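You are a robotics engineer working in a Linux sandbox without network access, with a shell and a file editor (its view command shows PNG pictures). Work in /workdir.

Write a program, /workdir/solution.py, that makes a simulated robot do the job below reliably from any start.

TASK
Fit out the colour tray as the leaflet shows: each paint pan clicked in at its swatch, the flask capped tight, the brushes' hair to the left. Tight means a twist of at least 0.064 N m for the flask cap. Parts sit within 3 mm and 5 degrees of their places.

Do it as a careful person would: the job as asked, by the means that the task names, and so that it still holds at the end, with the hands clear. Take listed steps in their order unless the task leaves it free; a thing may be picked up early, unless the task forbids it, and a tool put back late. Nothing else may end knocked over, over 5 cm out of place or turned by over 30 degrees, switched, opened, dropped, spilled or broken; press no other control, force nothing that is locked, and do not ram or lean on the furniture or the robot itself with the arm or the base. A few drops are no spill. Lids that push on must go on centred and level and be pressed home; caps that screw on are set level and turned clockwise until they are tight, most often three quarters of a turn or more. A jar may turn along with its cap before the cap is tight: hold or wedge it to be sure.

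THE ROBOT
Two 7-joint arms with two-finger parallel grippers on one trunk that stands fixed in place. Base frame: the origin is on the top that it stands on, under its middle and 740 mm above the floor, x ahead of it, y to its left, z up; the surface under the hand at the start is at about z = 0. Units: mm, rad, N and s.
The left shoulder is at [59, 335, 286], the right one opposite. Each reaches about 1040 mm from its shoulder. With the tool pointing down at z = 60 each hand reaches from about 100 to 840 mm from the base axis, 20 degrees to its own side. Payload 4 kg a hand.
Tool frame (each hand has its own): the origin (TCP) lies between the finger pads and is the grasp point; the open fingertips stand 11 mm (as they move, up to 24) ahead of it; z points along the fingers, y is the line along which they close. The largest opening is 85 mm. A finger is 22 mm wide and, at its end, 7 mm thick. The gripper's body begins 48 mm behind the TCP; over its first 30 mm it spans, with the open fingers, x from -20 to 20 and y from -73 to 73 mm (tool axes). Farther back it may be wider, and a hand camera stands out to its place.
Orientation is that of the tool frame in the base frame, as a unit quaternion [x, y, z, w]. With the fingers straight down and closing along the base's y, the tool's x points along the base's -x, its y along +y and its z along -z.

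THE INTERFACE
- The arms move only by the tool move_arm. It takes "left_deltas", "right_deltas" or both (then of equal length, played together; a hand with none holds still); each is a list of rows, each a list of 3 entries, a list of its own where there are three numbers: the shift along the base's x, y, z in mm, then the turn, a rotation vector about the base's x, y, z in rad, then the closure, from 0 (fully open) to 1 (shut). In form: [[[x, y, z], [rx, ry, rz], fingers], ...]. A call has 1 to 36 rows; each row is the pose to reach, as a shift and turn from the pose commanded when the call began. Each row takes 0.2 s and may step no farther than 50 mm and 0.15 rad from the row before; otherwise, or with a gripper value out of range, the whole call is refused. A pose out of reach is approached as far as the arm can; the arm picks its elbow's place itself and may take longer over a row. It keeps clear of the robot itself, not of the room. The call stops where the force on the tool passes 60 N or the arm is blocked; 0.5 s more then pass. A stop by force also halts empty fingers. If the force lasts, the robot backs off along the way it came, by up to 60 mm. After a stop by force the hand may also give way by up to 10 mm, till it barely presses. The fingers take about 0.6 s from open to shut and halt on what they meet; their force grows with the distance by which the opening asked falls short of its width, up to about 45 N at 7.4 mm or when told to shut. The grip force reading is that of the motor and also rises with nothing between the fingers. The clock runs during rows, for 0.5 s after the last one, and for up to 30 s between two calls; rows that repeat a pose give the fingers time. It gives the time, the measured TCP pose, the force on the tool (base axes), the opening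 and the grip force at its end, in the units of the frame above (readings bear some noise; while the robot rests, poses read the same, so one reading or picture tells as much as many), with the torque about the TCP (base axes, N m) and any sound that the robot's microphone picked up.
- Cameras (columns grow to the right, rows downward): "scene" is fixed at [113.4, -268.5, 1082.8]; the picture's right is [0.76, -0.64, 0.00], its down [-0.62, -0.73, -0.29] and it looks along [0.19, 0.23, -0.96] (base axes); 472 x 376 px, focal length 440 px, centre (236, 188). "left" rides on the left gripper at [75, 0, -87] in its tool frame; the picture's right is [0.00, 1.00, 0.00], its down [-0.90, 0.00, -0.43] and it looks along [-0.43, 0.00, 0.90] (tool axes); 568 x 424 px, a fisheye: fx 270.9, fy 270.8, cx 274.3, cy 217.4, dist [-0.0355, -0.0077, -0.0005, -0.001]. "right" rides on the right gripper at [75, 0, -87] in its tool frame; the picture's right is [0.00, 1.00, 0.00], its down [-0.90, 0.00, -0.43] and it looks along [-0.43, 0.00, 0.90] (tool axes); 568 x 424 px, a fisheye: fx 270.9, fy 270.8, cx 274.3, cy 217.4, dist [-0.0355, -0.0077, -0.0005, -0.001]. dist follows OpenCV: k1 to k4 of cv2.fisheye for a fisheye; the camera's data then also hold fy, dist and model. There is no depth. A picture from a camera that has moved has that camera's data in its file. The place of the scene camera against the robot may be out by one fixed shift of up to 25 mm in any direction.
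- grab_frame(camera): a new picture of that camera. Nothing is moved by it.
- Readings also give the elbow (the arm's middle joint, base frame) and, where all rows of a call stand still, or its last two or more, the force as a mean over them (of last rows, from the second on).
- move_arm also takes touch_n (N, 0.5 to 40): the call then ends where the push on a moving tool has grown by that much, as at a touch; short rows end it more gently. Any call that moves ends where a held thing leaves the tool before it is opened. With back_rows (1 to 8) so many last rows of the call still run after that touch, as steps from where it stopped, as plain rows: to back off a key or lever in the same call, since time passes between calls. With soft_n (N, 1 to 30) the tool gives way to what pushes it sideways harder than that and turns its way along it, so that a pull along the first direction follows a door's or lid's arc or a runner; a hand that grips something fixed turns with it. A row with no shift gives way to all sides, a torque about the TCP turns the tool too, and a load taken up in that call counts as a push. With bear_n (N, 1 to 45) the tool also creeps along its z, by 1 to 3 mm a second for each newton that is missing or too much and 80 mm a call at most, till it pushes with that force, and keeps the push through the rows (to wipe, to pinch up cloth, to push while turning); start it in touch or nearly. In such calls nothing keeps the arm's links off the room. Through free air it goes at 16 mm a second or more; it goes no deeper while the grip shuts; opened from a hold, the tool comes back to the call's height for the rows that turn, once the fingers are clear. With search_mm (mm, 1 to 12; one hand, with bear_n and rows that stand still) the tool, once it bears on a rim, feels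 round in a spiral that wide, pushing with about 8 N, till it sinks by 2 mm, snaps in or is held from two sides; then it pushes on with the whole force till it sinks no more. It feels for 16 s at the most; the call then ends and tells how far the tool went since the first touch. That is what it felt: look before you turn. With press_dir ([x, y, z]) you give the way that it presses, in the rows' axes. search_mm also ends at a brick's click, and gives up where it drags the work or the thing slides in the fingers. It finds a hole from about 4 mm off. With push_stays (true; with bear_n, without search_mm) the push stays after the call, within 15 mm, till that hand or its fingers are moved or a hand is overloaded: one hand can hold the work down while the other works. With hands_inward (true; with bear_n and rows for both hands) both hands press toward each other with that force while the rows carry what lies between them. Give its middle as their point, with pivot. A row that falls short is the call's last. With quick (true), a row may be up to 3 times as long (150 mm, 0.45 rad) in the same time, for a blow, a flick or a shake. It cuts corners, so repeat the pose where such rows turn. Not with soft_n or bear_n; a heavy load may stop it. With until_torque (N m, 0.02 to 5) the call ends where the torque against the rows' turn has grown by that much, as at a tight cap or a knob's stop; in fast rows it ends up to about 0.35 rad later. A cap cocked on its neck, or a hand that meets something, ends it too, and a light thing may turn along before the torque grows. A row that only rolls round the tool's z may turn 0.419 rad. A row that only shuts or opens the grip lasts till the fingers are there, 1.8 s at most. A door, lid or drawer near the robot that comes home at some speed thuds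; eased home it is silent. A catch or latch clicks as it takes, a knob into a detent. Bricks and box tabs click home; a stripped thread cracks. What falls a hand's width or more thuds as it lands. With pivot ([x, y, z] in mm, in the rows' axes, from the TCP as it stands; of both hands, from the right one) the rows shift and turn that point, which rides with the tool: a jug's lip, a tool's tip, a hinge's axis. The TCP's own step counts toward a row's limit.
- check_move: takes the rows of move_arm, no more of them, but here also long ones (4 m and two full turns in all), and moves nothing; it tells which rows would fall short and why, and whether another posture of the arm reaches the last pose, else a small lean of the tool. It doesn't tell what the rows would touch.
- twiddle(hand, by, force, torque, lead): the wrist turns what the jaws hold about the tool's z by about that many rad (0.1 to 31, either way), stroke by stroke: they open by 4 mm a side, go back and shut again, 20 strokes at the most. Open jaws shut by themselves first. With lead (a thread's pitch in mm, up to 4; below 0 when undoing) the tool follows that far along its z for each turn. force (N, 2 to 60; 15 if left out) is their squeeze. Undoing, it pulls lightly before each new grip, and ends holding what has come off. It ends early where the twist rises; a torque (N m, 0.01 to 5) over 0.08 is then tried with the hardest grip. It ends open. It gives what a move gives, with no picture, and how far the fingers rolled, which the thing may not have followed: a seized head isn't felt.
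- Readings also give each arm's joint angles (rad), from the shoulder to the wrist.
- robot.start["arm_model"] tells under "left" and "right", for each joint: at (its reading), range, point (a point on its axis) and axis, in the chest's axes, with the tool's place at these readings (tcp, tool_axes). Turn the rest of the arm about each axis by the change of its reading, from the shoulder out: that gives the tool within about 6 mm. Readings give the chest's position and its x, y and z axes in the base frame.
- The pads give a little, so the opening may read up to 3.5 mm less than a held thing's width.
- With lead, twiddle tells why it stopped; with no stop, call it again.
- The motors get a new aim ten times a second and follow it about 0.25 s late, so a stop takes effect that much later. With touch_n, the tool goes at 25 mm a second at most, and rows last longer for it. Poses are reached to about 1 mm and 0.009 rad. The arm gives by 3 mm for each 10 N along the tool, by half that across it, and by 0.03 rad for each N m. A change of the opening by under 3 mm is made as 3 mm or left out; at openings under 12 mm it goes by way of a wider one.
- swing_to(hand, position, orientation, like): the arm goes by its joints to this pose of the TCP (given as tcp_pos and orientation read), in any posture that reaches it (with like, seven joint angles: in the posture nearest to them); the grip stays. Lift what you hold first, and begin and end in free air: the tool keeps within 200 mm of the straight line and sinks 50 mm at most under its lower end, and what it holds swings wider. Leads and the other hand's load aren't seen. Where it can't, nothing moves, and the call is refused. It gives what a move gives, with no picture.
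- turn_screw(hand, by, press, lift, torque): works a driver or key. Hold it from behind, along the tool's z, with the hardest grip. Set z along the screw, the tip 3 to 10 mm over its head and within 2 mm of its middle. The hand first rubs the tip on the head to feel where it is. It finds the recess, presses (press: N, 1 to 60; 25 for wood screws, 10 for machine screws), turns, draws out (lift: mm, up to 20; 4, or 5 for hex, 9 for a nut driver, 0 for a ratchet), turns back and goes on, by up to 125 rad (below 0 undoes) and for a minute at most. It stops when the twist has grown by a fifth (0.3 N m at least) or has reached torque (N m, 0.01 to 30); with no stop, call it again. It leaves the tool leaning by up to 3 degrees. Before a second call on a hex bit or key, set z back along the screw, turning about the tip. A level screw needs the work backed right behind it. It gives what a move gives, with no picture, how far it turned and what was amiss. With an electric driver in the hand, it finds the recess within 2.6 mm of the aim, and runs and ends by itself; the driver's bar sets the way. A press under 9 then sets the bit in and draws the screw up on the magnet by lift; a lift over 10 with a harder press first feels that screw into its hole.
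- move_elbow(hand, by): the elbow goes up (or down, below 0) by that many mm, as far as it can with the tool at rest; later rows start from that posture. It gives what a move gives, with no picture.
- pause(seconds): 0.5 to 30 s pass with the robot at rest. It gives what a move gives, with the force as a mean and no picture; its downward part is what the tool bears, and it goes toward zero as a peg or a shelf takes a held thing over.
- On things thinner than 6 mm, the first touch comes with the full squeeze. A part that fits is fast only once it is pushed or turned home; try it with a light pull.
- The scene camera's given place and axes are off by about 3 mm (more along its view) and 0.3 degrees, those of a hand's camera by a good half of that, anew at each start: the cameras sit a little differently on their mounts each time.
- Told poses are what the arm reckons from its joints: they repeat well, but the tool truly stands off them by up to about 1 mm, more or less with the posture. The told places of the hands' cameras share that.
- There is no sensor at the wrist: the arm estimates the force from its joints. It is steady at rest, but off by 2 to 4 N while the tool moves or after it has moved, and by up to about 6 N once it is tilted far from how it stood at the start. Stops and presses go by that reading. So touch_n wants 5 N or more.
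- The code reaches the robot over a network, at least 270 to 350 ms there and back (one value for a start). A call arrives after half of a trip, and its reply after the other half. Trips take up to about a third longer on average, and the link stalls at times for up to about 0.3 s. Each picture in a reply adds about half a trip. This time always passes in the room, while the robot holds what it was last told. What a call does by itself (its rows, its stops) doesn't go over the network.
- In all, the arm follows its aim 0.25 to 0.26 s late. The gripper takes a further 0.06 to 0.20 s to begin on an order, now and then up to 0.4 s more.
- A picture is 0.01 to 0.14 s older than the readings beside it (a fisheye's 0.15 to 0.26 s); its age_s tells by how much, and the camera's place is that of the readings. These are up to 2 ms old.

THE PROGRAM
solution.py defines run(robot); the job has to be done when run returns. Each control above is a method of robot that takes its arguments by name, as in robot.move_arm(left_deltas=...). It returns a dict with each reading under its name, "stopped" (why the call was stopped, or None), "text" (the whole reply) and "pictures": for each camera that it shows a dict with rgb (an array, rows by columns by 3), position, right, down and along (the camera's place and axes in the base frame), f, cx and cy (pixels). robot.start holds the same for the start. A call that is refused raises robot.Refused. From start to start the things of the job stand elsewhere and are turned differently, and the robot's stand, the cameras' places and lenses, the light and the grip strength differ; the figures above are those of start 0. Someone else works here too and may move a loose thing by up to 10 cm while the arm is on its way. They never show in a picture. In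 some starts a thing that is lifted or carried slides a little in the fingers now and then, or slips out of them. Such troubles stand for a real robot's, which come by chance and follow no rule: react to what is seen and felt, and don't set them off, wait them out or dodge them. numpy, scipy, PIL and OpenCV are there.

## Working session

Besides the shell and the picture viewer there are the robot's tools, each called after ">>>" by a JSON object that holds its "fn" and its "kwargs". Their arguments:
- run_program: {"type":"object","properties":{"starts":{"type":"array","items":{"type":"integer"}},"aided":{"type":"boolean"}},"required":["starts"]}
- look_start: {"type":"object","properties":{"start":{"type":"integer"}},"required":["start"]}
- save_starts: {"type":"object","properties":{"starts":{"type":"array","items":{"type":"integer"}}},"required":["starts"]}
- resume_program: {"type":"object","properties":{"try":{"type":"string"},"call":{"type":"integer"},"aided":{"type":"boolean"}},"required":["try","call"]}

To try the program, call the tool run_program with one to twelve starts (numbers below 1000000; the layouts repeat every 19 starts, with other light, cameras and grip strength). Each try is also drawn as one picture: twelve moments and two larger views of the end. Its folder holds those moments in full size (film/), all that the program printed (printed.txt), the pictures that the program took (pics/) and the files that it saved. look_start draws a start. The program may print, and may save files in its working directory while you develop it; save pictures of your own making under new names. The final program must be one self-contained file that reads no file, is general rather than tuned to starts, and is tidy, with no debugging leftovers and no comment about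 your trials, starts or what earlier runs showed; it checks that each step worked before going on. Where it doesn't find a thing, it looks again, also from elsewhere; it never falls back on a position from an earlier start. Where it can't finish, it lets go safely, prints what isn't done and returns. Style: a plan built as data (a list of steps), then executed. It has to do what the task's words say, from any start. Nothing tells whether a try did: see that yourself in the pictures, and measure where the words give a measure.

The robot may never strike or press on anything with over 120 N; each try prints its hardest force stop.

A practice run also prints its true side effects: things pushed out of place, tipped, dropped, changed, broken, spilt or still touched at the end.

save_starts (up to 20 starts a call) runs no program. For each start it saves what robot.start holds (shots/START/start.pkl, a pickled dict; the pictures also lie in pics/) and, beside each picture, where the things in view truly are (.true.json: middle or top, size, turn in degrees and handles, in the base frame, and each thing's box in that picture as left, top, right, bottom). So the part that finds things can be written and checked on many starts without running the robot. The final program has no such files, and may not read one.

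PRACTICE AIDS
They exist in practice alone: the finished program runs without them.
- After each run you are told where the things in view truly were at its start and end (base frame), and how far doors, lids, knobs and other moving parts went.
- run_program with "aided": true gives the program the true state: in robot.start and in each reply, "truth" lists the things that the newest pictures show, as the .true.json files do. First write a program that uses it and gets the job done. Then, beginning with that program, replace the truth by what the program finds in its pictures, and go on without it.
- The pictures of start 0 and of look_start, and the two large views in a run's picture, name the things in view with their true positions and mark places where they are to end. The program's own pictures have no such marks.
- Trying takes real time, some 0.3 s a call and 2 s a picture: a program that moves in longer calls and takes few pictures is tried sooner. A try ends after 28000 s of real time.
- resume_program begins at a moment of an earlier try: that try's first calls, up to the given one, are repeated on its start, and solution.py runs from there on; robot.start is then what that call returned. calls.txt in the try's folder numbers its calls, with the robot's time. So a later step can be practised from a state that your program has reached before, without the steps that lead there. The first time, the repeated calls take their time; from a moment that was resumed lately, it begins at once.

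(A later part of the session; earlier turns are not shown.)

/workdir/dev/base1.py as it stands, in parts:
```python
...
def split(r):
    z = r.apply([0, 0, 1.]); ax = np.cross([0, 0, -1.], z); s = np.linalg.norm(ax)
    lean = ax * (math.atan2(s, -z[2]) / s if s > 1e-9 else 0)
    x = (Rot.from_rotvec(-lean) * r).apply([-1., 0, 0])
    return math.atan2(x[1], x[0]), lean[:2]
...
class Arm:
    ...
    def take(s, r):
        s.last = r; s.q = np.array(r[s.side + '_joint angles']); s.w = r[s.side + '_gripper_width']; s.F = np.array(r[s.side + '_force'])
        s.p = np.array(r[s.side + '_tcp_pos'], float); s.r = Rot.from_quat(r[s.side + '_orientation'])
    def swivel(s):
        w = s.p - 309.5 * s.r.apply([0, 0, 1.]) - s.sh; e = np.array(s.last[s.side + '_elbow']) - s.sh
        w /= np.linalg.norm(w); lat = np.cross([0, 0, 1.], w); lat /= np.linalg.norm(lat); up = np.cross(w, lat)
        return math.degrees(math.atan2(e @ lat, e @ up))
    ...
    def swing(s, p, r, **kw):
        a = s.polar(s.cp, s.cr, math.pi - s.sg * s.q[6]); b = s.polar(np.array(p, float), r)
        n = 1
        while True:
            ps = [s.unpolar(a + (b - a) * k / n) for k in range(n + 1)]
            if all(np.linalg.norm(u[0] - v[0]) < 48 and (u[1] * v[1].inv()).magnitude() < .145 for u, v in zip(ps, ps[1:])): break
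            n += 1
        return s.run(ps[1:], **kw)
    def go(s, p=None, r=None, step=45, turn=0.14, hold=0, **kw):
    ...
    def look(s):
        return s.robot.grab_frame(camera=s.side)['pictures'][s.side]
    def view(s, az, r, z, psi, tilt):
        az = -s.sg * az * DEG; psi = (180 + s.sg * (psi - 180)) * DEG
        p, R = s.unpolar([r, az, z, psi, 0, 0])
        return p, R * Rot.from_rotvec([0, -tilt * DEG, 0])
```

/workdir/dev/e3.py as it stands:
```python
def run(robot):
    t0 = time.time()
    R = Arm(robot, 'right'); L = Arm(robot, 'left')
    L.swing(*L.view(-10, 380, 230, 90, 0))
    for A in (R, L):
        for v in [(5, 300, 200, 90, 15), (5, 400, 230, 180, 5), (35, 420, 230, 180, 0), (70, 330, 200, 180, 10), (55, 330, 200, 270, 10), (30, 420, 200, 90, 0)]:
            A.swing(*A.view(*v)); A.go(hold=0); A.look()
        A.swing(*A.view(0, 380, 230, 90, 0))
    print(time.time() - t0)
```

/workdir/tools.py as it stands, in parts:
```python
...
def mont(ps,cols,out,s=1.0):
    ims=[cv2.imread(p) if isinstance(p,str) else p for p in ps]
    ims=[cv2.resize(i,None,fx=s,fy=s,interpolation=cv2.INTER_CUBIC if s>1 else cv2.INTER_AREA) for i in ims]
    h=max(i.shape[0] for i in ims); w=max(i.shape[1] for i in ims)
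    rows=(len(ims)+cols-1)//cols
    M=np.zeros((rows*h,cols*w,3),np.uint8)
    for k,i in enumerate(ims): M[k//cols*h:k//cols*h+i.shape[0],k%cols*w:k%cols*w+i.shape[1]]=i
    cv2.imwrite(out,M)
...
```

>>> {"fn": "run_program", "kwargs": {"starts": [2,12]}}

```text
start 2: the program ran to its end; ended at 68 s after 39 calls; force stops 0; side effects: none; picture: runs/005_start2/film.png
truly, at the start (base frame, mm): colour tray middle [338.0, 114.0, 17.0], turned -94.0 degrees; square water flask middle [220.0, -94.0, 26.0], turned -175.0 degrees; brass dipper cup middle [312.0, -259.0, 14.0], turned -109.0 degrees; brass dipper cup middle [349.0, -145.0, 14.0], turned -39.0 degrees; putty eraser middle [411.0, -106.0, 8.0], turned -143.0 degrees; china mixing tile middle [487.0, -261.0, 8.0], turned -59.0 degrees; red pocket brush middle [519.0, 120.0, 16.0], turned -90.0 degrees; blue pocket brush middle [482.0, 120.0, 16.0], turned -90.0 degrees; yellow paint pan middle [486.0, 278.0, 6.0], turned 42.0 degrees; orange paint pan middle [66.0, 448.0, 6.0], turned 3.0 degrees; red paint pan middle [363.0, 393.0, 6.0], turned -101.0 degrees; pink paint pan middle [314.0, 396.0, 6.0], turned -97.0 degrees; purple paint pan middle [429.0, 540.0, 6.0], turned 88.0 degrees; blue paint pan middle [103.0, 166.0, 6.0], turned -2.0 degrees; teal paint pan middle [235.0, 455.0, 6.0], turned 157.0 degrees; green paint pan middle [424.0, 318.0, 6.0], turned -104.0 degrees
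truly, at the end (base frame, mm): colour tray middle [338.0, 114.0, 17.0], turned -94.0 degrees; square water flask middle [220.0, -94.0, 26.0], turned -175.0 degrees; brass dipper cup middle [312.0, -259.0, 14.0], turned -109.0 degrees; brass dipper cup middle [349.0, -145.0, 14.0], turned -39.0 degrees; putty eraser middle [411.0, -106.0, 8.0], turned -143.0 degrees; china mixing tile middle [487.0, -261.0, 8.0], turned -59.0 degrees; red pocket brush middle [519.0, 120.0, 16.0], turned -90.0 degrees; blue pocket brush middle [482.0, 120.0, 16.0], turned -90.0 degrees; yellow paint pan middle [486.0, 278.0, 6.0], turned 42.0 degrees; orange paint pan middle [66.0, 448.0, 6.0], turned 3.0 degrees; red paint pan middle [363.0, 393.0, 6.0], turned -101.0 degrees; pink paint pan middle [314.0, 396.0, 6.0], turned -97.0 degrees; purple paint pan middle [429.0, 540.0, 6.0], turned 88.0 degrees; blue paint pan middle [103.0, 166.0, 6.0], turned -2.0 degrees; teal paint pan middle [235.0, 455.0, 6.0], turned 157.0 degrees; green paint pan middle [424.0, 318.0, 6.0], turned -104.0 degrees
 F [1.2 1.  0.8] q [ 1.41  0.31  0.25  1.89 -0.07  1.13  0.09] sw 4  
  28.6 right [249.3 -59.7 200. ] -> [249.4 -60.2 200.2] w 85.3 F [0.3 1.5 0.2] q [ 1.34  0.23  0.66  2.04 -0.37  1.   -1.09] sw 9  
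  29.6 right [249.3 -59.7 200. ] -> [249.2 -60.  200. ] w 85.3 F [0.4 1.6 0.2] q [ 1.34  0.23  0.66  2.04 -0.37  1.   -1.09] sw 9  
  34.7 right [ 423.7 -120.   200. ] -> [ 424.1 -120.3  199.3] w 85.3 F [-0.6  1.2 -1. ] q [ 0.67  0.38  0.21  1.77 -0.1   1.01  1.68] sw 4  
  35.8 right [ 423.7 -120.   200. ] -> [ 423.8 -120.4  199.7] w 85.3 F [-0.6  1.1 -0.7] q [ 0.68  0.37  0.21  1.77 -0.09  1.01  1.67] sw 4  
  38.8 right [ 440. -330.  230.] -> [ 440.7 -330.   229.9] w 85.3 F [0.3 1.2 0.1] q [ 0.34  0.26  0.44  1.84 -0.13  1.07  1.72] sw 7  
  40.3 left [358.9 303.9 200. ] -> [357.6 304.3 199.5] w 85.3 F [-0.1  1.5 -0.8] q [0.39 0.16 0.05 2.11 0.3  0.96 1.13] sw 0  
  41.3 left [358.9 303.9 200. ] -> [358.  304.3 199.6] w 85.3 F [ 0.2  1.1 -0.5] q [0.39 0.16 0.05 2.11 0.3  0.96 1.14] sw 0  
  44.9 left [458.5 295.1 230. ] -> [458.2 295.2 230.1] w 85.3 F [-2.3 -0.9 -0.2] q [ 0.33  0.36  0.34  1.7  -0.12  1.19  0.12] sw -7  
  45.9 left [458.5 295.1 230. ] -> [458.3 295.2 230. ] w 85.3 F [-1.3 -0.5 -0.7] q [ 0.33  0.36  0.34  1.7  -0.12  1.19  0.12] sw -6  
  48.4 left [404.   89.1 230. ] -> [403.4  88.9 229.9] w 85.3 F [-1.5  1.5 -1.8] q [ 0.69  0.34  0.1   1.71 -0.03  1.1   0.03] sw -1  
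  49.5 left [404.   89.1 230. ] -> [403.5  89.  229.9] w 85.3 F [-1.7  1.7 -1.7] q [ 0.69  0.34  0.1   1.71 -0.04  1.1   0.03] sw -1  
  52.2 left [172.9  19.9 200. ] -> [171.6  20.2 200. ] w 85.3 F [-0.5 -0.4 -0.5] q [ 1.11  0.31 -0.14  1.88  0.04  1.12 -0.05] sw 4  
  53.2 left [172.9  19.9 200. ] -> [172.2  20.1 200.4] w 85.3 F [-0.5 -0.3 -0.3] q [ 1.11  0.31 -0.14  1.88  0.04  1.12 -0.05] sw 4  
  57.1 left [249.3  59.7 200. ] -> [249.3  59.9 199.7] w 85.3 F [-2.2  0.7 -1.3] q [ 0.96  0.2   0.2   2.03 -0.26  0.96 -1.22] sw -2  
  58.2 left [249.3  59.7 200. ] -> [249.2  59.5 199.7] w 85.3 F [-2.1  0.7 -1.3] q [ 0.96  0.2   0.2   2.03 -0.26  0.96 -1.22] sw -2  
  63.3 left [423.7 120.  200. ] -> [423.6 119.9 200.1] w 85.3 F [-3.1  0.6 -0.7] q [ 0.42  0.38 -0.13  1.76  0.06  1.01  1.52] sw 4  
  64.3 left [423.7 120.  200. ] -> [423.6 119.9 200.1] w 85.3 F [-3.2  0.5 -0.9] q [ 0.42  0.38 -0.13  1.76  0.06  1.01  1.52] sw 4  
  67.3 left [440. 330. 230.] -> [440.  329.1 229.6] w 85.3 F [-1.   0.8  0.3] q [ 0.04  0.25  0.05  1.83 -0.01  1.06  1.58] sw 0  
95.33801865577698

start 12: the program ran to its end; ended at 63 s after 39 calls; force stops 0; side effects: none; picture: runs/005_start12/film.png
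truly, at the start (base frame, mm): colour tray middle [242.0, -96.0, 17.0], turned -90.0 degrees; square water flask middle [-27.0, -106.0, 26.0], turned -45.0 degrees; brass dipper cup middle [301.0, -319.0, 14.0], turned -92.0 degrees; brass dipper cup middle [484.0, -338.0, 14.0], turned 24.0 degrees; putty eraser middle [407.0, -242.0, 8.0], turned 77.0 degrees; china mixing tile middle [132.0, -494.0, 8.0], turned 26.0 degrees; red pocket brush middle [410.0, -80.0, 16.0], turned -91.0 degrees; blue pocket brush middle [373.0, -79.0, 16.0], turned -91.0 degrees; yellow paint pan middle [374.0, 81.0, 6.0], turned 103.0 degrees; orange paint pan middle [-1.0, 218.0, 6.0], turned 139.0 degrees; red paint pan middle [277.0, 189.0, 6.0], turned -80.0 degrees; pink paint pan middle [169.0, 126.0, 6.0], turned -143.0 degrees; purple paint pan middle [447.0, 249.0, 6.0], turned -59.0 degrees; blue paint pan middle [99.0, 82.0, 6.0], turned 108.0 degrees; teal paint pan middle [155.0, 211.0, 6.0], turned 28.0 degrees; green paint pan middle [361.0, 203.0, 6.0], turned 70.0 degrees
truly, at the end (base frame, mm): colour tray middle [242.0, -96.0, 17.0], turned -90.0 degrees; square water flask middle [-27.0, -106.0, 26.0], turned -45.0 degrees; brass dipper cup middle [301.0, -319.0, 14.0], turned -92.0 degrees; brass dipper cup middle [484.0, -338.0, 14.0], turned 24.0 degrees; putty eraser middle [407.0, -242.0, 8.0], turned 77.0 degrees; china mixing tile middle [132.0, -494.0, 8.0], turned 26.0 degrees; red pocket brush middle [410.0, -80.0, 16.0], turned -91.0 degrees; blue pocket brush middle [373.0, -79.0, 16.0], turned -91.0 degrees; yellow paint pan middle [374.0, 81.0, 6.0], turned 103.0 degrees; orange paint pan middle [-1.0, 218.0, 6.0], turned 139.0 degrees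; red paint pan middle [277.0, 189.0, 6.0], turned -80.0 degrees; pink paint pan middle [169.0, 126.0, 6.0], turned -143.0 degrees; purple paint pan middle [447.0, 249.0, 6.0], turned -59.0 degrees; blue paint pan middle [99.0, 82.0, 6.0], turned 108.0 degrees; teal paint pan middle [155.0, 211.0, 6.0], turned 28.0 degrees; green paint pan middle [361.0, 203.0, 6.0], turned 70.0 degrees
  0.44 -0.85  1.86  0.32  1.18 -0.36] sw -22  
  23.0 right [249.3 -59.7 200. ] -> [249.  -59.6 200. ] w 85.1 F [-1.9 -0.2  1.9] q [ 0.44  0.23 -0.43  2.02 -0.1   0.93 -1.41] sw -8  
  24.1 right [249.3 -59.7 200. ] -> [249.  -59.6 200. ] w 85.1 F [-1.9 -0.3  1.9] q [ 0.44  0.23 -0.43  2.02 -0.1   0.93 -1.4 ] sw -8  
  29.2 right [ 423.7 -120.   200. ] -> [ 423.8 -120.1  200.1] w 85.1 F [-1.6 -1.1  2.3] q [-0.12  0.56 -0.96  1.74  0.5   1.11  1.09] sw -30  
  30.2 right [ 423.7 -120.   200. ] -> [ 423.6 -120.   200.3] w 85.1 F [-1.4 -1.1  2.7] q [-0.12  0.56 -0.96  1.74  0.5   1.11  1.09] sw -30  
  33.3 right [ 440. -330.  230.] -> [ 440.9 -329.5  230.3] w 85.1 F [-0.8 -0.1  2.4] q [-0.68  0.39 -0.91  1.8   0.34  1.11  1.22] sw -22  
  34.7 left [358.9 303.9 200. ] -> [358.7 303.4 199.8] w 85.1 F [-1.3  0.4  2.2] q [ 0.08  0.18 -0.31  2.09  0.38  0.99  1.04] sw 5  
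  35.8 left [358.9 303.9 200. ] -> [359.4 303.8 199.7] w 85.1 F [-1.5  0.3  2.4] q [ 0.08  0.18 -0.31  2.09  0.37  0.99  1.05] sw 5  
  39.3 left [458.5 295.1 230. ] -> [458.7 295.2 229.7] w 85.1 F [-0.5 -1.7  1. ] q [ 0.06  0.36 -0.03  1.68  0.01  1.19 -0.01] sw 2  
  40.3 left [458.5 295.1 230. ] -> [458.2 294.8 229.9] w 85.1 F [-0.7 -1.6  1.1] q [ 0.06  0.36 -0.04  1.68  0.01  1.19 -0.01] sw 2  
  43.4 left [404.   89.1 230. ] -> [404.   89.9 230.1] w 85.1 F [ 0.1 -0.4 -0.4] q [ 0.43  0.35 -0.24  1.7   0.09  1.1  -0.09] sw 7  
  45.2 left [404.   89.1 230. ] -> [403.5  89.2 230.1] w 85.1 F [ 0.2 -0.3 -0.1] q [ 0.43  0.35 -0.24  1.7   0.09  1.1  -0.09] sw 7  
  47.9 left [172.9  19.9 200. ] -> [172.2  20.8 199.7] w 85.1 F [2.  0.3 1. ] q [ 0.85  0.35 -0.49  1.87  0.16  1.14 -0.18] sw 12  
  48.9 left [172.9  19.9 200. ] -> [172.8  20.6 199.5] w 85.1 F [2.1 0.4 1. ] q [ 0.84  0.35 -0.49  1.87  0.16  1.14 -0.18] sw 12  
  52.9 left [249.3  59.7 200. ] -> [249.1  60.  199.8] w 85.1 F [ 1.4 -2.  -0.4] q [ 0.7   0.21 -0.11  2.03 -0.19  0.94 -1.31] sw 3  
  53.9 left [249.3  59.7 200. ] -> [249.   60.  199.7] w 85.1 F [ 1.3 -2.1 -0.3] q [ 0.7   0.21 -0.11  2.02 -0.19  0.94 -1.31] sw 3  
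  59.0 left [423.7 120.  200. ] -> [423.9 119.9 199.8] w 85.1 F [-0.9 -1.1 -0.4] q [ 0.14  0.43 -0.53  1.74  0.26  1.03  1.33] sw 15  
  60.1 left [423.7 120.  200. ] -> [423.6 119.8 200. ] w 85.1 F [-0.9 -1.3 -0.5] q [ 0.15  0.43 -0.53  1.74  0.26  1.03  1.33] sw 15  
  62.5 left [440. 330. 230.] -> [439.7 330.9 230.1] w 85.1 F [ 0.9 -1.5  1.2] q [-0.3   0.28 -0.36  1.82  0.11  1.06  1.46] sw 8  
92.18589377403259
```

```bash
cd /workdir; ls runs; cat runs/*start12/printed.txt | awk 'NR%2==0'
```

```text
002_start18
003_start18
004_start4
005_start12
005_start2
   6.4 right [ 358.9 -303.9  200. ] -> [ 359.  -303.7  200.7] w 85.1 F [-1.8 -2.7  3.7] q [-0.31  0.24 -0.78  2.09  0.49  1.03  0.91] sw -12  
  11.0 right [ 458.5 -295.1  230. ] -> [ 458.8 -295.5  230.6] w 85.1 F [-1.5 -0.6  0.4] q [-0.24  0.4  -0.46  1.67  0.18  1.21 -0.18] sw -12  
  14.3 right [404.  -89.1 230. ] -> [403.4 -88.3 229.5] w 85.1 F [ 0.6 -1.5  1.6] q [ 0.16  0.42 -0.65  1.69  0.28  1.13 -0.27] sw -17  
  18.0 right [172.9 -19.9 200. ] -> [172.6 -19.8 200. ] w 85.1 F [0.7 0.7 2.6] q [ 0.6   0.44 -0.85  1.86  0.32  1.18 -0.36] sw -22  
  23.0 right [249.3 -59.7 200. ] -> [249.  -59.6 200. ] w 85.1 F [-1.9 -0.2  1.9] q [ 0.44  0.23 -0.43  2.02 -0.1   0.93 -1.41] sw -8  
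  29.2 right [ 423.7 -120.   200. ] -> [ 423.8 -120.1  200.1] w 85.1 F [-1.6 -1.1  2.3] q [-0.12  0.56 -0.96  1.74  0.5   1.11  1.09] sw -30  
  33.3 right [ 440. -330.  230.] -> [ 440.9 -329.5  230.3] w 85.1 F [-0.8 -0.1  2.4] q [-0.68  0.39 -0.91  1.8   0.34  1.11  1.22] sw -22  
  35.8 left [358.9 303.9 200. ] -> [359.4 303.8 199.7] w 85.1 F [-1.5  0.3  2.4] q [ 0.08  0.18 -0.31  2.09  0.37  0.99  1.05] sw 5  
  40.3 left [458.5 295.1 230. ] -> [458.2 294.8 229.9] w 85.1 F [-0.7 -1.6  1.1] q [ 0.06  0.36 -0.04  1.68  0.01  1.19 -0.01] sw 2  
  45.2 left [404.   89.1 230. ] -> [403.5  89.2 230.1] w 85.1 F [ 0.2 -0.3 -0.1] q [ 0.43  0.35 -0.24  1.7   0.09  1.1  -0.09] sw 7  
  48.9 left [172.9  19.9 200. ] -> [172.8  20.6 199.5] w 85.1 F [2.1 0.4 1. ] q [ 0.84  0.35 -0.49  1.87  0.16  1.14 -0.18] sw 12  
  53.9 left [249.3  59.7 200. ] -> [249.   60.  199.7] w 85.1 F [ 1.3 -2.1 -0.3] q [ 0.7   0.21 -0.11  2.02 -0.19  0.94 -1.31] sw 3  
  60.1 left [423.7 120.  200. ] -> [423.6 119.8 200. ] w 85.1 F [-0.9 -1.3 -0.5] q [ 0.15  0.43 -0.53  1.74  0.26  1.03  1.33] sw 15  
92.18589377403259
```

```bash
cd /workdir; python3 -c "
from tools import *
mont(sorted(glob.glob('runs/005_start12/pics/*.png'))[3:],3,'v/a.png',1.0)
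"; cat > dev/quiet.py <<'E'
import builtins
_LOG = open('log.txt', 'w')
def print(*a, **k): builtins.print(*a, file=_LOG, flush=True)
E
sed -i 's/A.go(hold=0); //' dev/e3.py; sed -i 's/return s.run(ps\[1:\], \*\*kw)/return s.run(ps[1:] + ps[-1:], **kw)/' dev/base1.py; cat dev/quiet.py dev/base1.py dev/e3.py > solution.py
```

```text
(no output)
```

View /workdir/v/a.png

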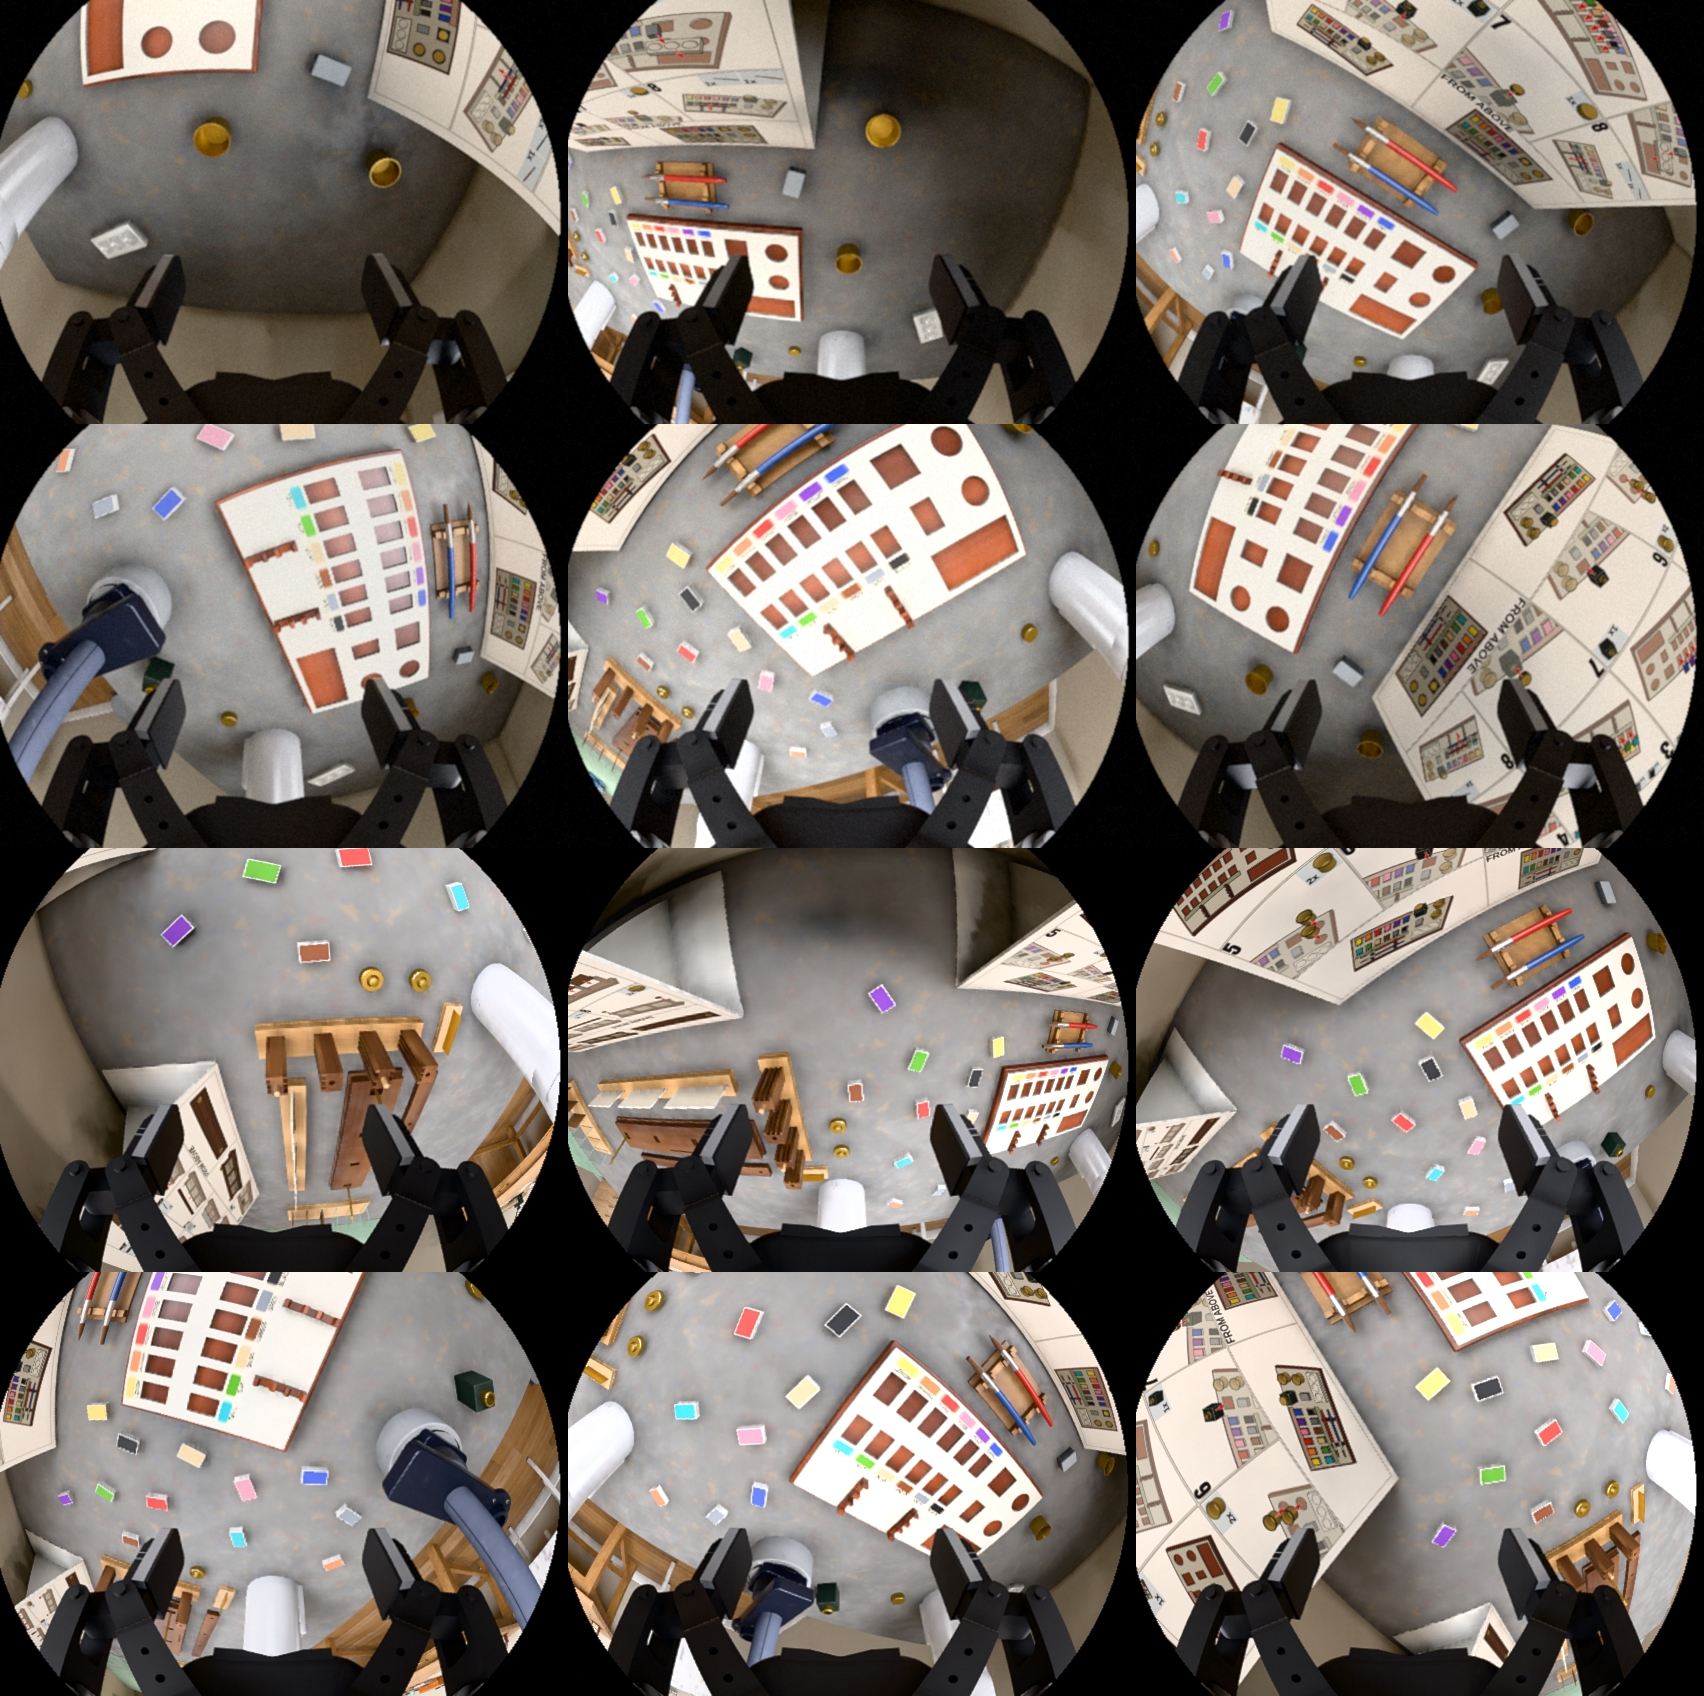

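```bash
cd /workdir; cat > dev/e3.py <<'E'
def run(robot):
    t0 = time.time()
    R = Arm(robot, 'right'); L = Arm(robot, 'left')
    L.swing(*L.view(-5, 380, 240, 30, 0))
    for A in (R, L):
        for v in [(5, 390, 240, 30, -5), (10, 250, 190, 30, -25), (70, 260, 190, 30, -25), (70, 350, 200, 100, -10), (40, 420, 240, 30, 0)]:
            A.swing(*A.view(*v)); A.look()
        A.swing(*A.view(0, 380, 240, 30, 0))
    print(time.time() - t0)
E
cat dev/quiet.py dev/base1.py dev/e3.py > solution.py
```

```text
(no output)
```

>>> {"fn": "run_program", "kwargs": {"starts": [2,12]}}

```text
start 2: the program ran to its end; ended at 43 s after 24 calls; force stops 0; side effects: none; picture: runs/006_start2/film.png
truly, at the start (base frame, mm): colour tray middle [338.0, 114.0, 17.0], turned -94.0 degrees; square water flask middle [220.0, -94.0, 26.0], turned -175.0 degrees; brass dipper cup middle [312.0, -259.0, 14.0], turned -109.0 degrees; brass dipper cup middle [349.0, -145.0, 14.0], turned -39.0 degrees; putty eraser middle [411.0, -106.0, 8.0], turned -143.0 degrees; china mixing tile middle [487.0, -261.0, 8.0], turned -59.0 degrees; red pocket brush middle [519.0, 120.0, 16.0], turned -90.0 degrees; blue pocket brush middle [482.0, 120.0, 16.0], turned -90.0 degrees; yellow paint pan middle [486.0, 278.0, 6.0], turned 42.0 degrees; orange paint pan middle [66.0, 448.0, 6.0], turned 3.0 degrees; red paint pan middle [363.0, 393.0, 6.0], turned -101.0 degrees; pink paint pan middle [314.0, 396.0, 6.0], turned -97.0 degrees; purple paint pan middle [429.0, 540.0, 6.0], turned 88.0 degrees; blue paint pan middle [103.0, 166.0, 6.0], turned -2.0 degrees; teal paint pan middle [235.0, 455.0, 6.0], turned 157.0 degrees; green paint pan middle [424.0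, 318.0, 6.0], turned -104.0 degrees
truly, at the end (base frame, mm): colour tray middle [338.0, 114.0, 17.0], turned -94.0 degrees; square water flask middle [220.0, -94.0, 26.0], turned -175.0 degrees; brass dipper cup middle [312.0, -259.0, 14.0], turned -109.0 degrees; brass dipper cup middle [349.0, -145.0, 14.0], turned -39.0 degrees; putty eraser middle [411.0, -106.0, 8.0], turned -143.0 degrees; china mixing tile middle [487.0, -261.0, 8.0], turned -59.0 degrees; red pocket brush middle [519.0, 120.0, 16.0], turned -90.0 degrees; blue pocket brush middle [482.0, 120.0, 16.0], turned -90.0 degrees; yellow paint pan middle [486.0, 278.0, 6.0], turned 42.0 degrees; orange paint pan middle [66.0, 448.0, 6.0], turned 3.0 degrees; red paint pan middle [363.0, 393.0, 6.0], turned -101.0 degrees; pink paint pan middle [314.0, 396.0, 6.0], turned -97.0 degrees; purple paint pan middle [429.0, 540.0, 6.0], turned 88.0 degrees; blue paint pan middle [103.0, 166.0, 6.0], turned -2.0 degrees; teal paint pan middle [235.0, 455.0, 6.0], turned 157.0 degrees; green paint pan middle [424.0, 318.0, 6.0], turned -104.0 degrees

start 12: the program ran to its end; ended at 34 s after 23 calls; force stops 0; side effects: none; picture: runs/006_start12/film.png
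truly, at the start (base frame, mm): colour tray middle [242.0, -96.0, 17.0], turned -90.0 degrees; square water flask middle [-27.0, -106.0, 26.0], turned -45.0 degrees; brass dipper cup middle [301.0, -319.0, 14.0], turned -92.0 degrees; brass dipper cup middle [484.0, -338.0, 14.0], turned 24.0 degrees; putty eraser middle [407.0, -242.0, 8.0], turned 77.0 degrees; china mixing tile middle [132.0, -494.0, 8.0], turned 26.0 degrees; red pocket brush middle [410.0, -80.0, 16.0], turned -91.0 degrees; blue pocket brush middle [373.0, -79.0, 16.0], turned -91.0 degrees; yellow paint pan middle [374.0, 81.0, 6.0], turned 103.0 degrees; orange paint pan middle [-1.0, 218.0, 6.0], turned 139.0 degrees; red paint pan middle [277.0, 189.0, 6.0], turned -80.0 degrees; pink paint pan middle [169.0, 126.0, 6.0], turned -143.0 degrees; purple paint pan middle [447.0, 249.0, 6.0], turned -59.0 degrees; blue paint pan middle [99.0, 82.0, 6.0], turned 108.0 degrees; teal paint pan middle [155.0, 211.0, 6.0], turned 28.0 degrees; green paint pan middle [361.0, 203.0, 6.0], turned 70.0 degrees
truly, at the end (base frame, mm): colour tray middle [242.0, -96.0, 17.0], turned -90.0 degrees; square water flask middle [-27.0, -106.0, 26.0], turned -45.0 degrees; brass dipper cup middle [301.0, -319.0, 14.0], turned -92.0 degrees; brass dipper cup middle [484.0, -338.0, 14.0], turned 24.0 degrees; putty eraser middle [407.0, -242.0, 8.0], turned 77.0 degrees; china mixing tile middle [132.0, -494.0, 8.0], turned 26.0 degrees; red pocket brush middle [410.0, -80.0, 16.0], turned -91.0 degrees; blue pocket brush middle [373.0, -79.0, 16.0], turned -91.0 degrees; yellow paint pan middle [374.0, 81.0, 6.0], turned 103.0 degrees; orange paint pan middle [-1.0, 218.0, 6.0], turned 139.0 degrees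; red paint pan middle [277.0, 189.0, 6.0], turned -80.0 degrees; pink paint pan middle [169.0, 126.0, 6.0], turned -143.0 degrees; purple paint pan middle [447.0, 249.0, 6.0], turned -59.0 degrees; blue paint pan middle [99.0, 82.0, 6.0], turned 108.0 degrees; teal paint pan middle [155.0, 211.0, 6.0], turned 28.0 degrees; green paint pan middle [361.0, 203.0, 6.0], turned 70.0 degrees
```

```bash
cd /workdir; ls runs/006_start12; cat runs/006_start12/log.txt; python3 -c "
from tools import *
mont(sorted(glob.glob('runs/006_start12/pics/*.png'))[3:]+sorted(glob.glob('runs/006_start2/pics/*.png'))[9:11],3,'v/a.png',1.0)
"
```

```text
calls.txt
film
film.png
log.txt
pics
printed.txt
solution.py
   1.9 left [438.6 363.1 240. ] -> [438.5 363.7 239.7] w 85.1 F [ 1.  -0.3  0.3] q [-0.41  0.27 -0.4   1.8   0.12  1.1   2.5 ] sw 8  
   3.8 right [ 448.5 -296.   240. ] -> [ 448.1 -295.8  240.5] w 85.1 F [0.6 0.6 2.1] q [-0.65  0.52 -1.06  1.69  0.41  1.27  2.2 ] sw -31  
   6.1 right [ 306.2 -286.6  190. ] -> [ 305.9 -286.8  190.1] w 85.1 F [ 0.1 -0.4  2.4] q [-0.77  0.6  -1.13  1.96  0.27  1.27  2.3 ] sw -35  
   9.2 right [148.9 -85.7 190. ] -> [147.9 -86.  190. ] w 85.1 F [ 0.  -0.4  1.3] q [ 0.25  0.71 -1.26  1.93  0.36  1.32  2.16] sw -44  
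  12.6 right [179.7  -1.1 200. ] -> [179.6  -1.2 200.2] w 85.1 F [-1.8 -0.7  1. ] q [ 0.33  0.38 -0.96  1.97  0.17  0.92  1.26] sw -21  
  15.3 right [381.7 -60.  240. ] -> [382.1 -60.1 239.8] w 85.1 F [ 0.5 -0.7  2. ] q [ 0.01  0.54 -1.05  1.66  0.49  1.23  2.15] sw -32  
  18.2 right [ 440. -330.  240.] -> [ 439.6 -330.3  240.5] w 85.1 F [-0.7  0.   3. ] q [-0.7   0.38 -0.93  1.78  0.33  1.14  2.28] sw -22  
  19.7 left [448.5 296.  240. ] -> [448.3 295.9 239.6] w 85.1 F [0.4 0.4 0.7] q [-0.3   0.36 -0.47  1.7   0.12  1.2   2.5 ] sw 12  
  22.0 left [306.2 286.6 190. ] -> [305.9 286.3 190.3] w 85.1 F [ 0.6 -1.2  0.2] q [-0.41  0.39 -0.53  1.97 -0.    1.23  2.67] sw 13  
  25.1 left [148.9  85.7 190. ] -> [148.7  85.7 189.7] w 85.1 F [ 1.5 -1.6 -0.1] q [ 0.43  0.51 -0.86  1.93  0.14  1.25  2.47] sw 25  
  28.4 left [179.7   1.1 200. ] -> [180.    0.7 200.6] w 85.1 F [ 0.2 -0.1  1.2] q [ 0.58  0.28 -0.61  1.98 -0.01  0.91  1.46] sw 12  
  31.2 left [381.7  60.  240. ] -> [381.9  60.  240.1] w 85.1 F [ 0.2 -0.3  0.6] q [ 0.26  0.39 -0.61  1.67  0.25  1.15  2.38] sw 16  
  34.1 left [440. 330. 240.] -> [439.5 330.5 240. ] w 85.1 F [ 0.  -1.3  2.2] q [-0.3   0.26 -0.38  1.8   0.11  1.09  2.51] sw 8  
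58.48371982574463
```

View /workdir/v/a.png

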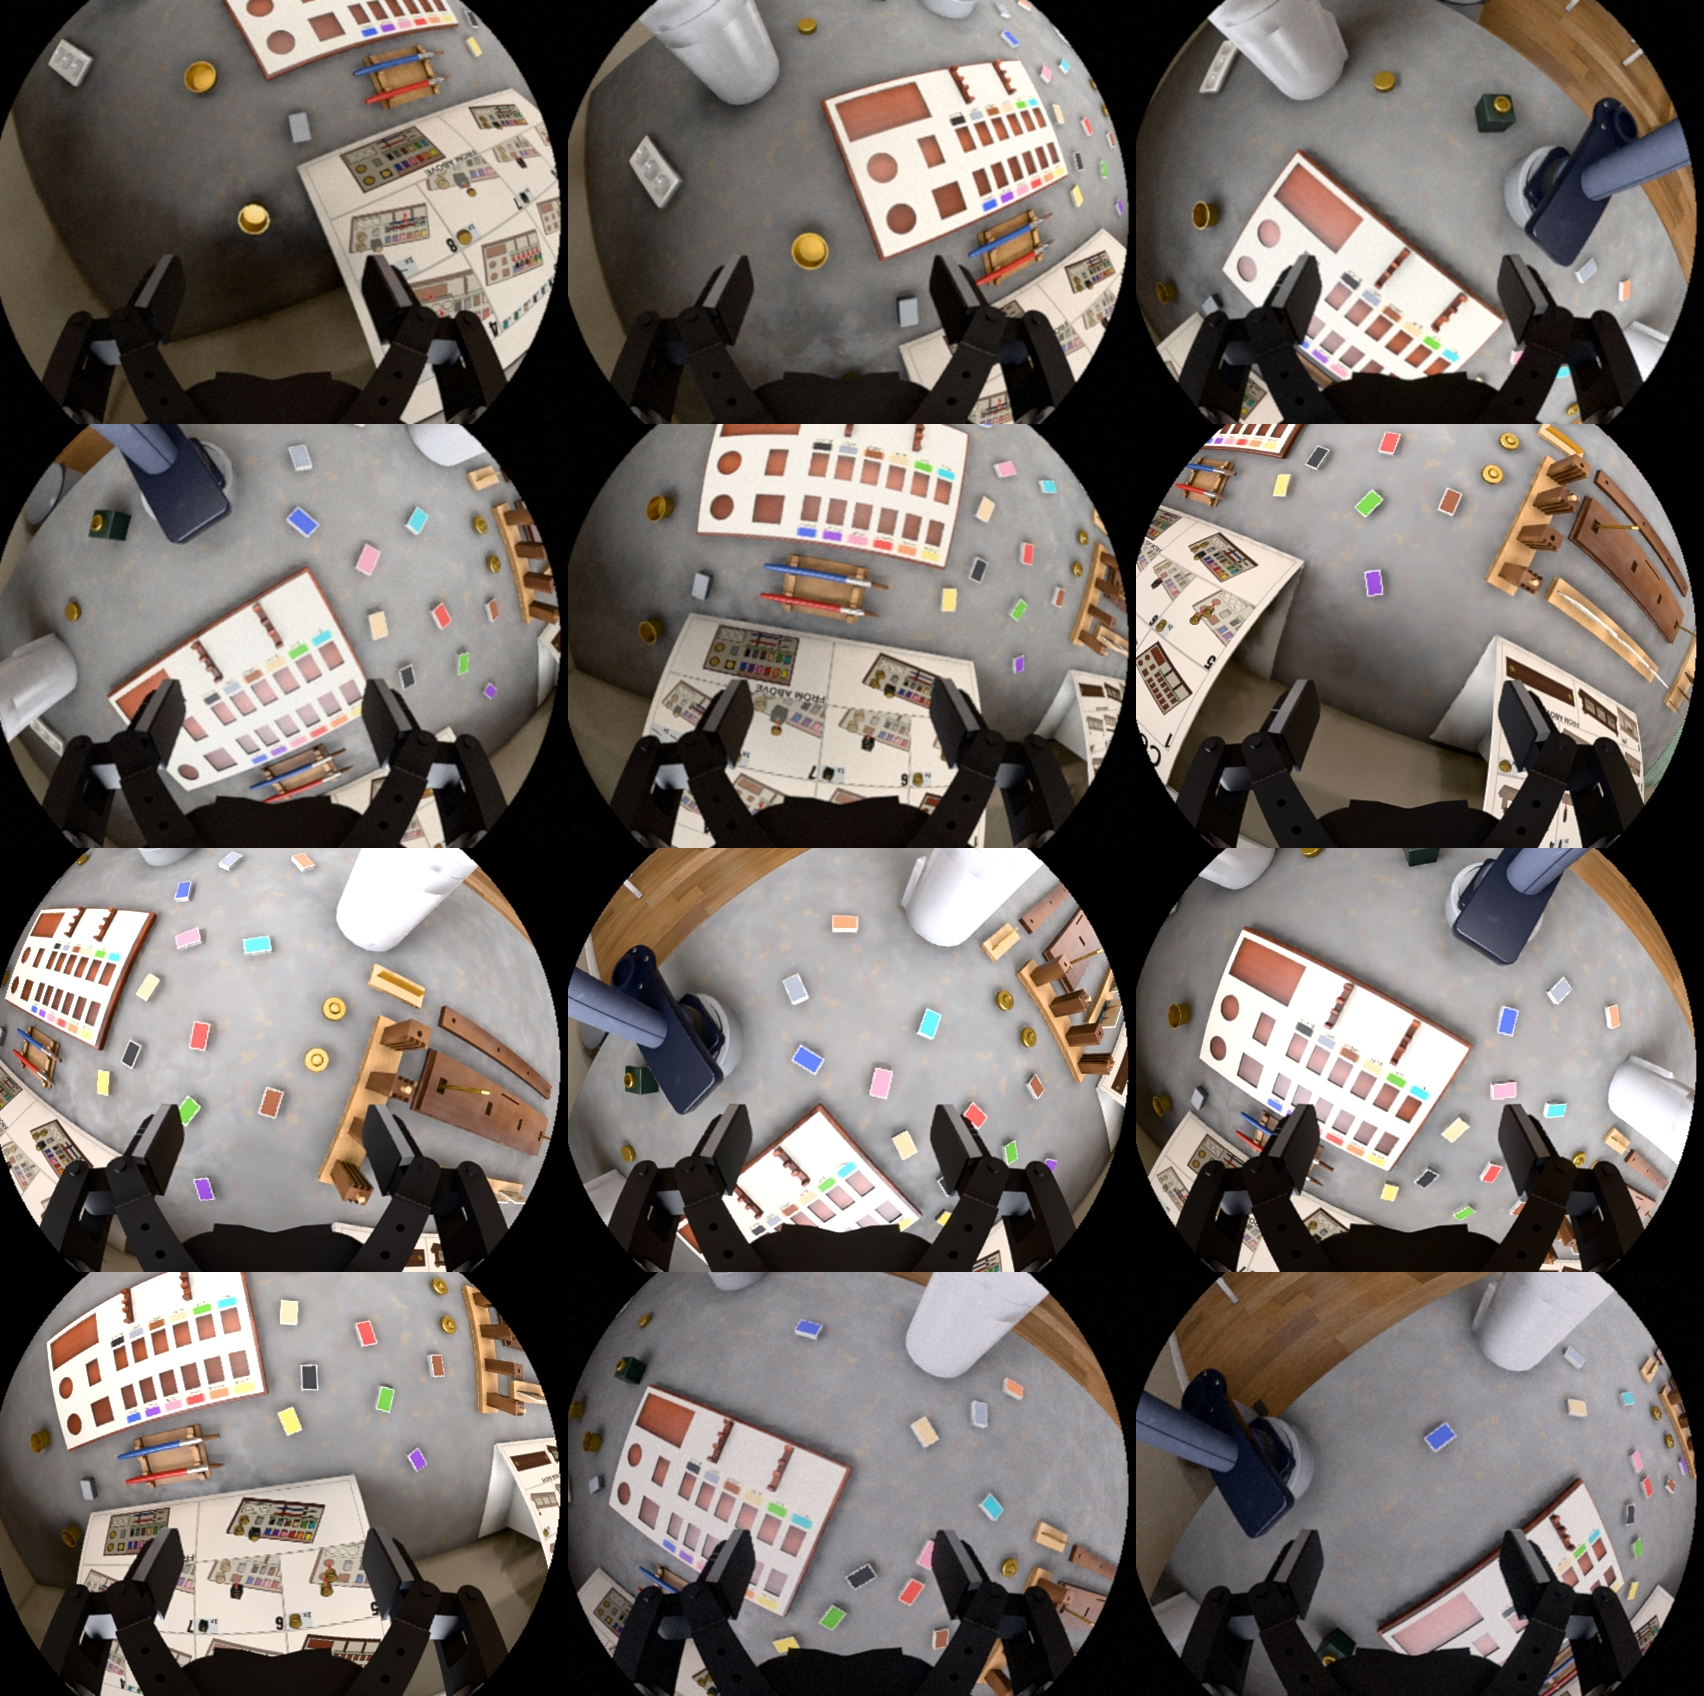

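```bash
cd /workdir; cat > dev/e3.py <<'E'
def run(robot):
    t0 = time.time()
    R = Arm(robot, 'right'); L = Arm(robot, 'left')
    def elbow(A):
        if abs(A.swivel()) > 12:
            s0 = A.swivel(); r = robot.move_elbow(hand=A.side, by=150); A.take(r)
            print('elbow', r['time_s'], s0, A.swivel(), A.p, A.cp, A.q, [l for l in r['text'].split('\n') if not l.startswith(('left_', 'right_', 'chest', 'time_s'))])
    elbow(L); elbow(R)
    L.swing(*L.view(-5, 380, 240, 35, 0))
    for A in (R, L):
        for v in [(5, 390, 240, 35, -5), (10, 250, 190, 35, -25), (70, 260, 190, 35, -25), (40, 420, 240, 35, 0)]:
            A.swing(*A.view(*v)); A.look(); elbow(A)
        A.swing(*A.view(0, 380, 240, 35, 0))
    print(time.time() - t0)
E
cat dev/quiet.py dev/base1.py dev/e3.py > solution.py
```

```text
(no output)
```

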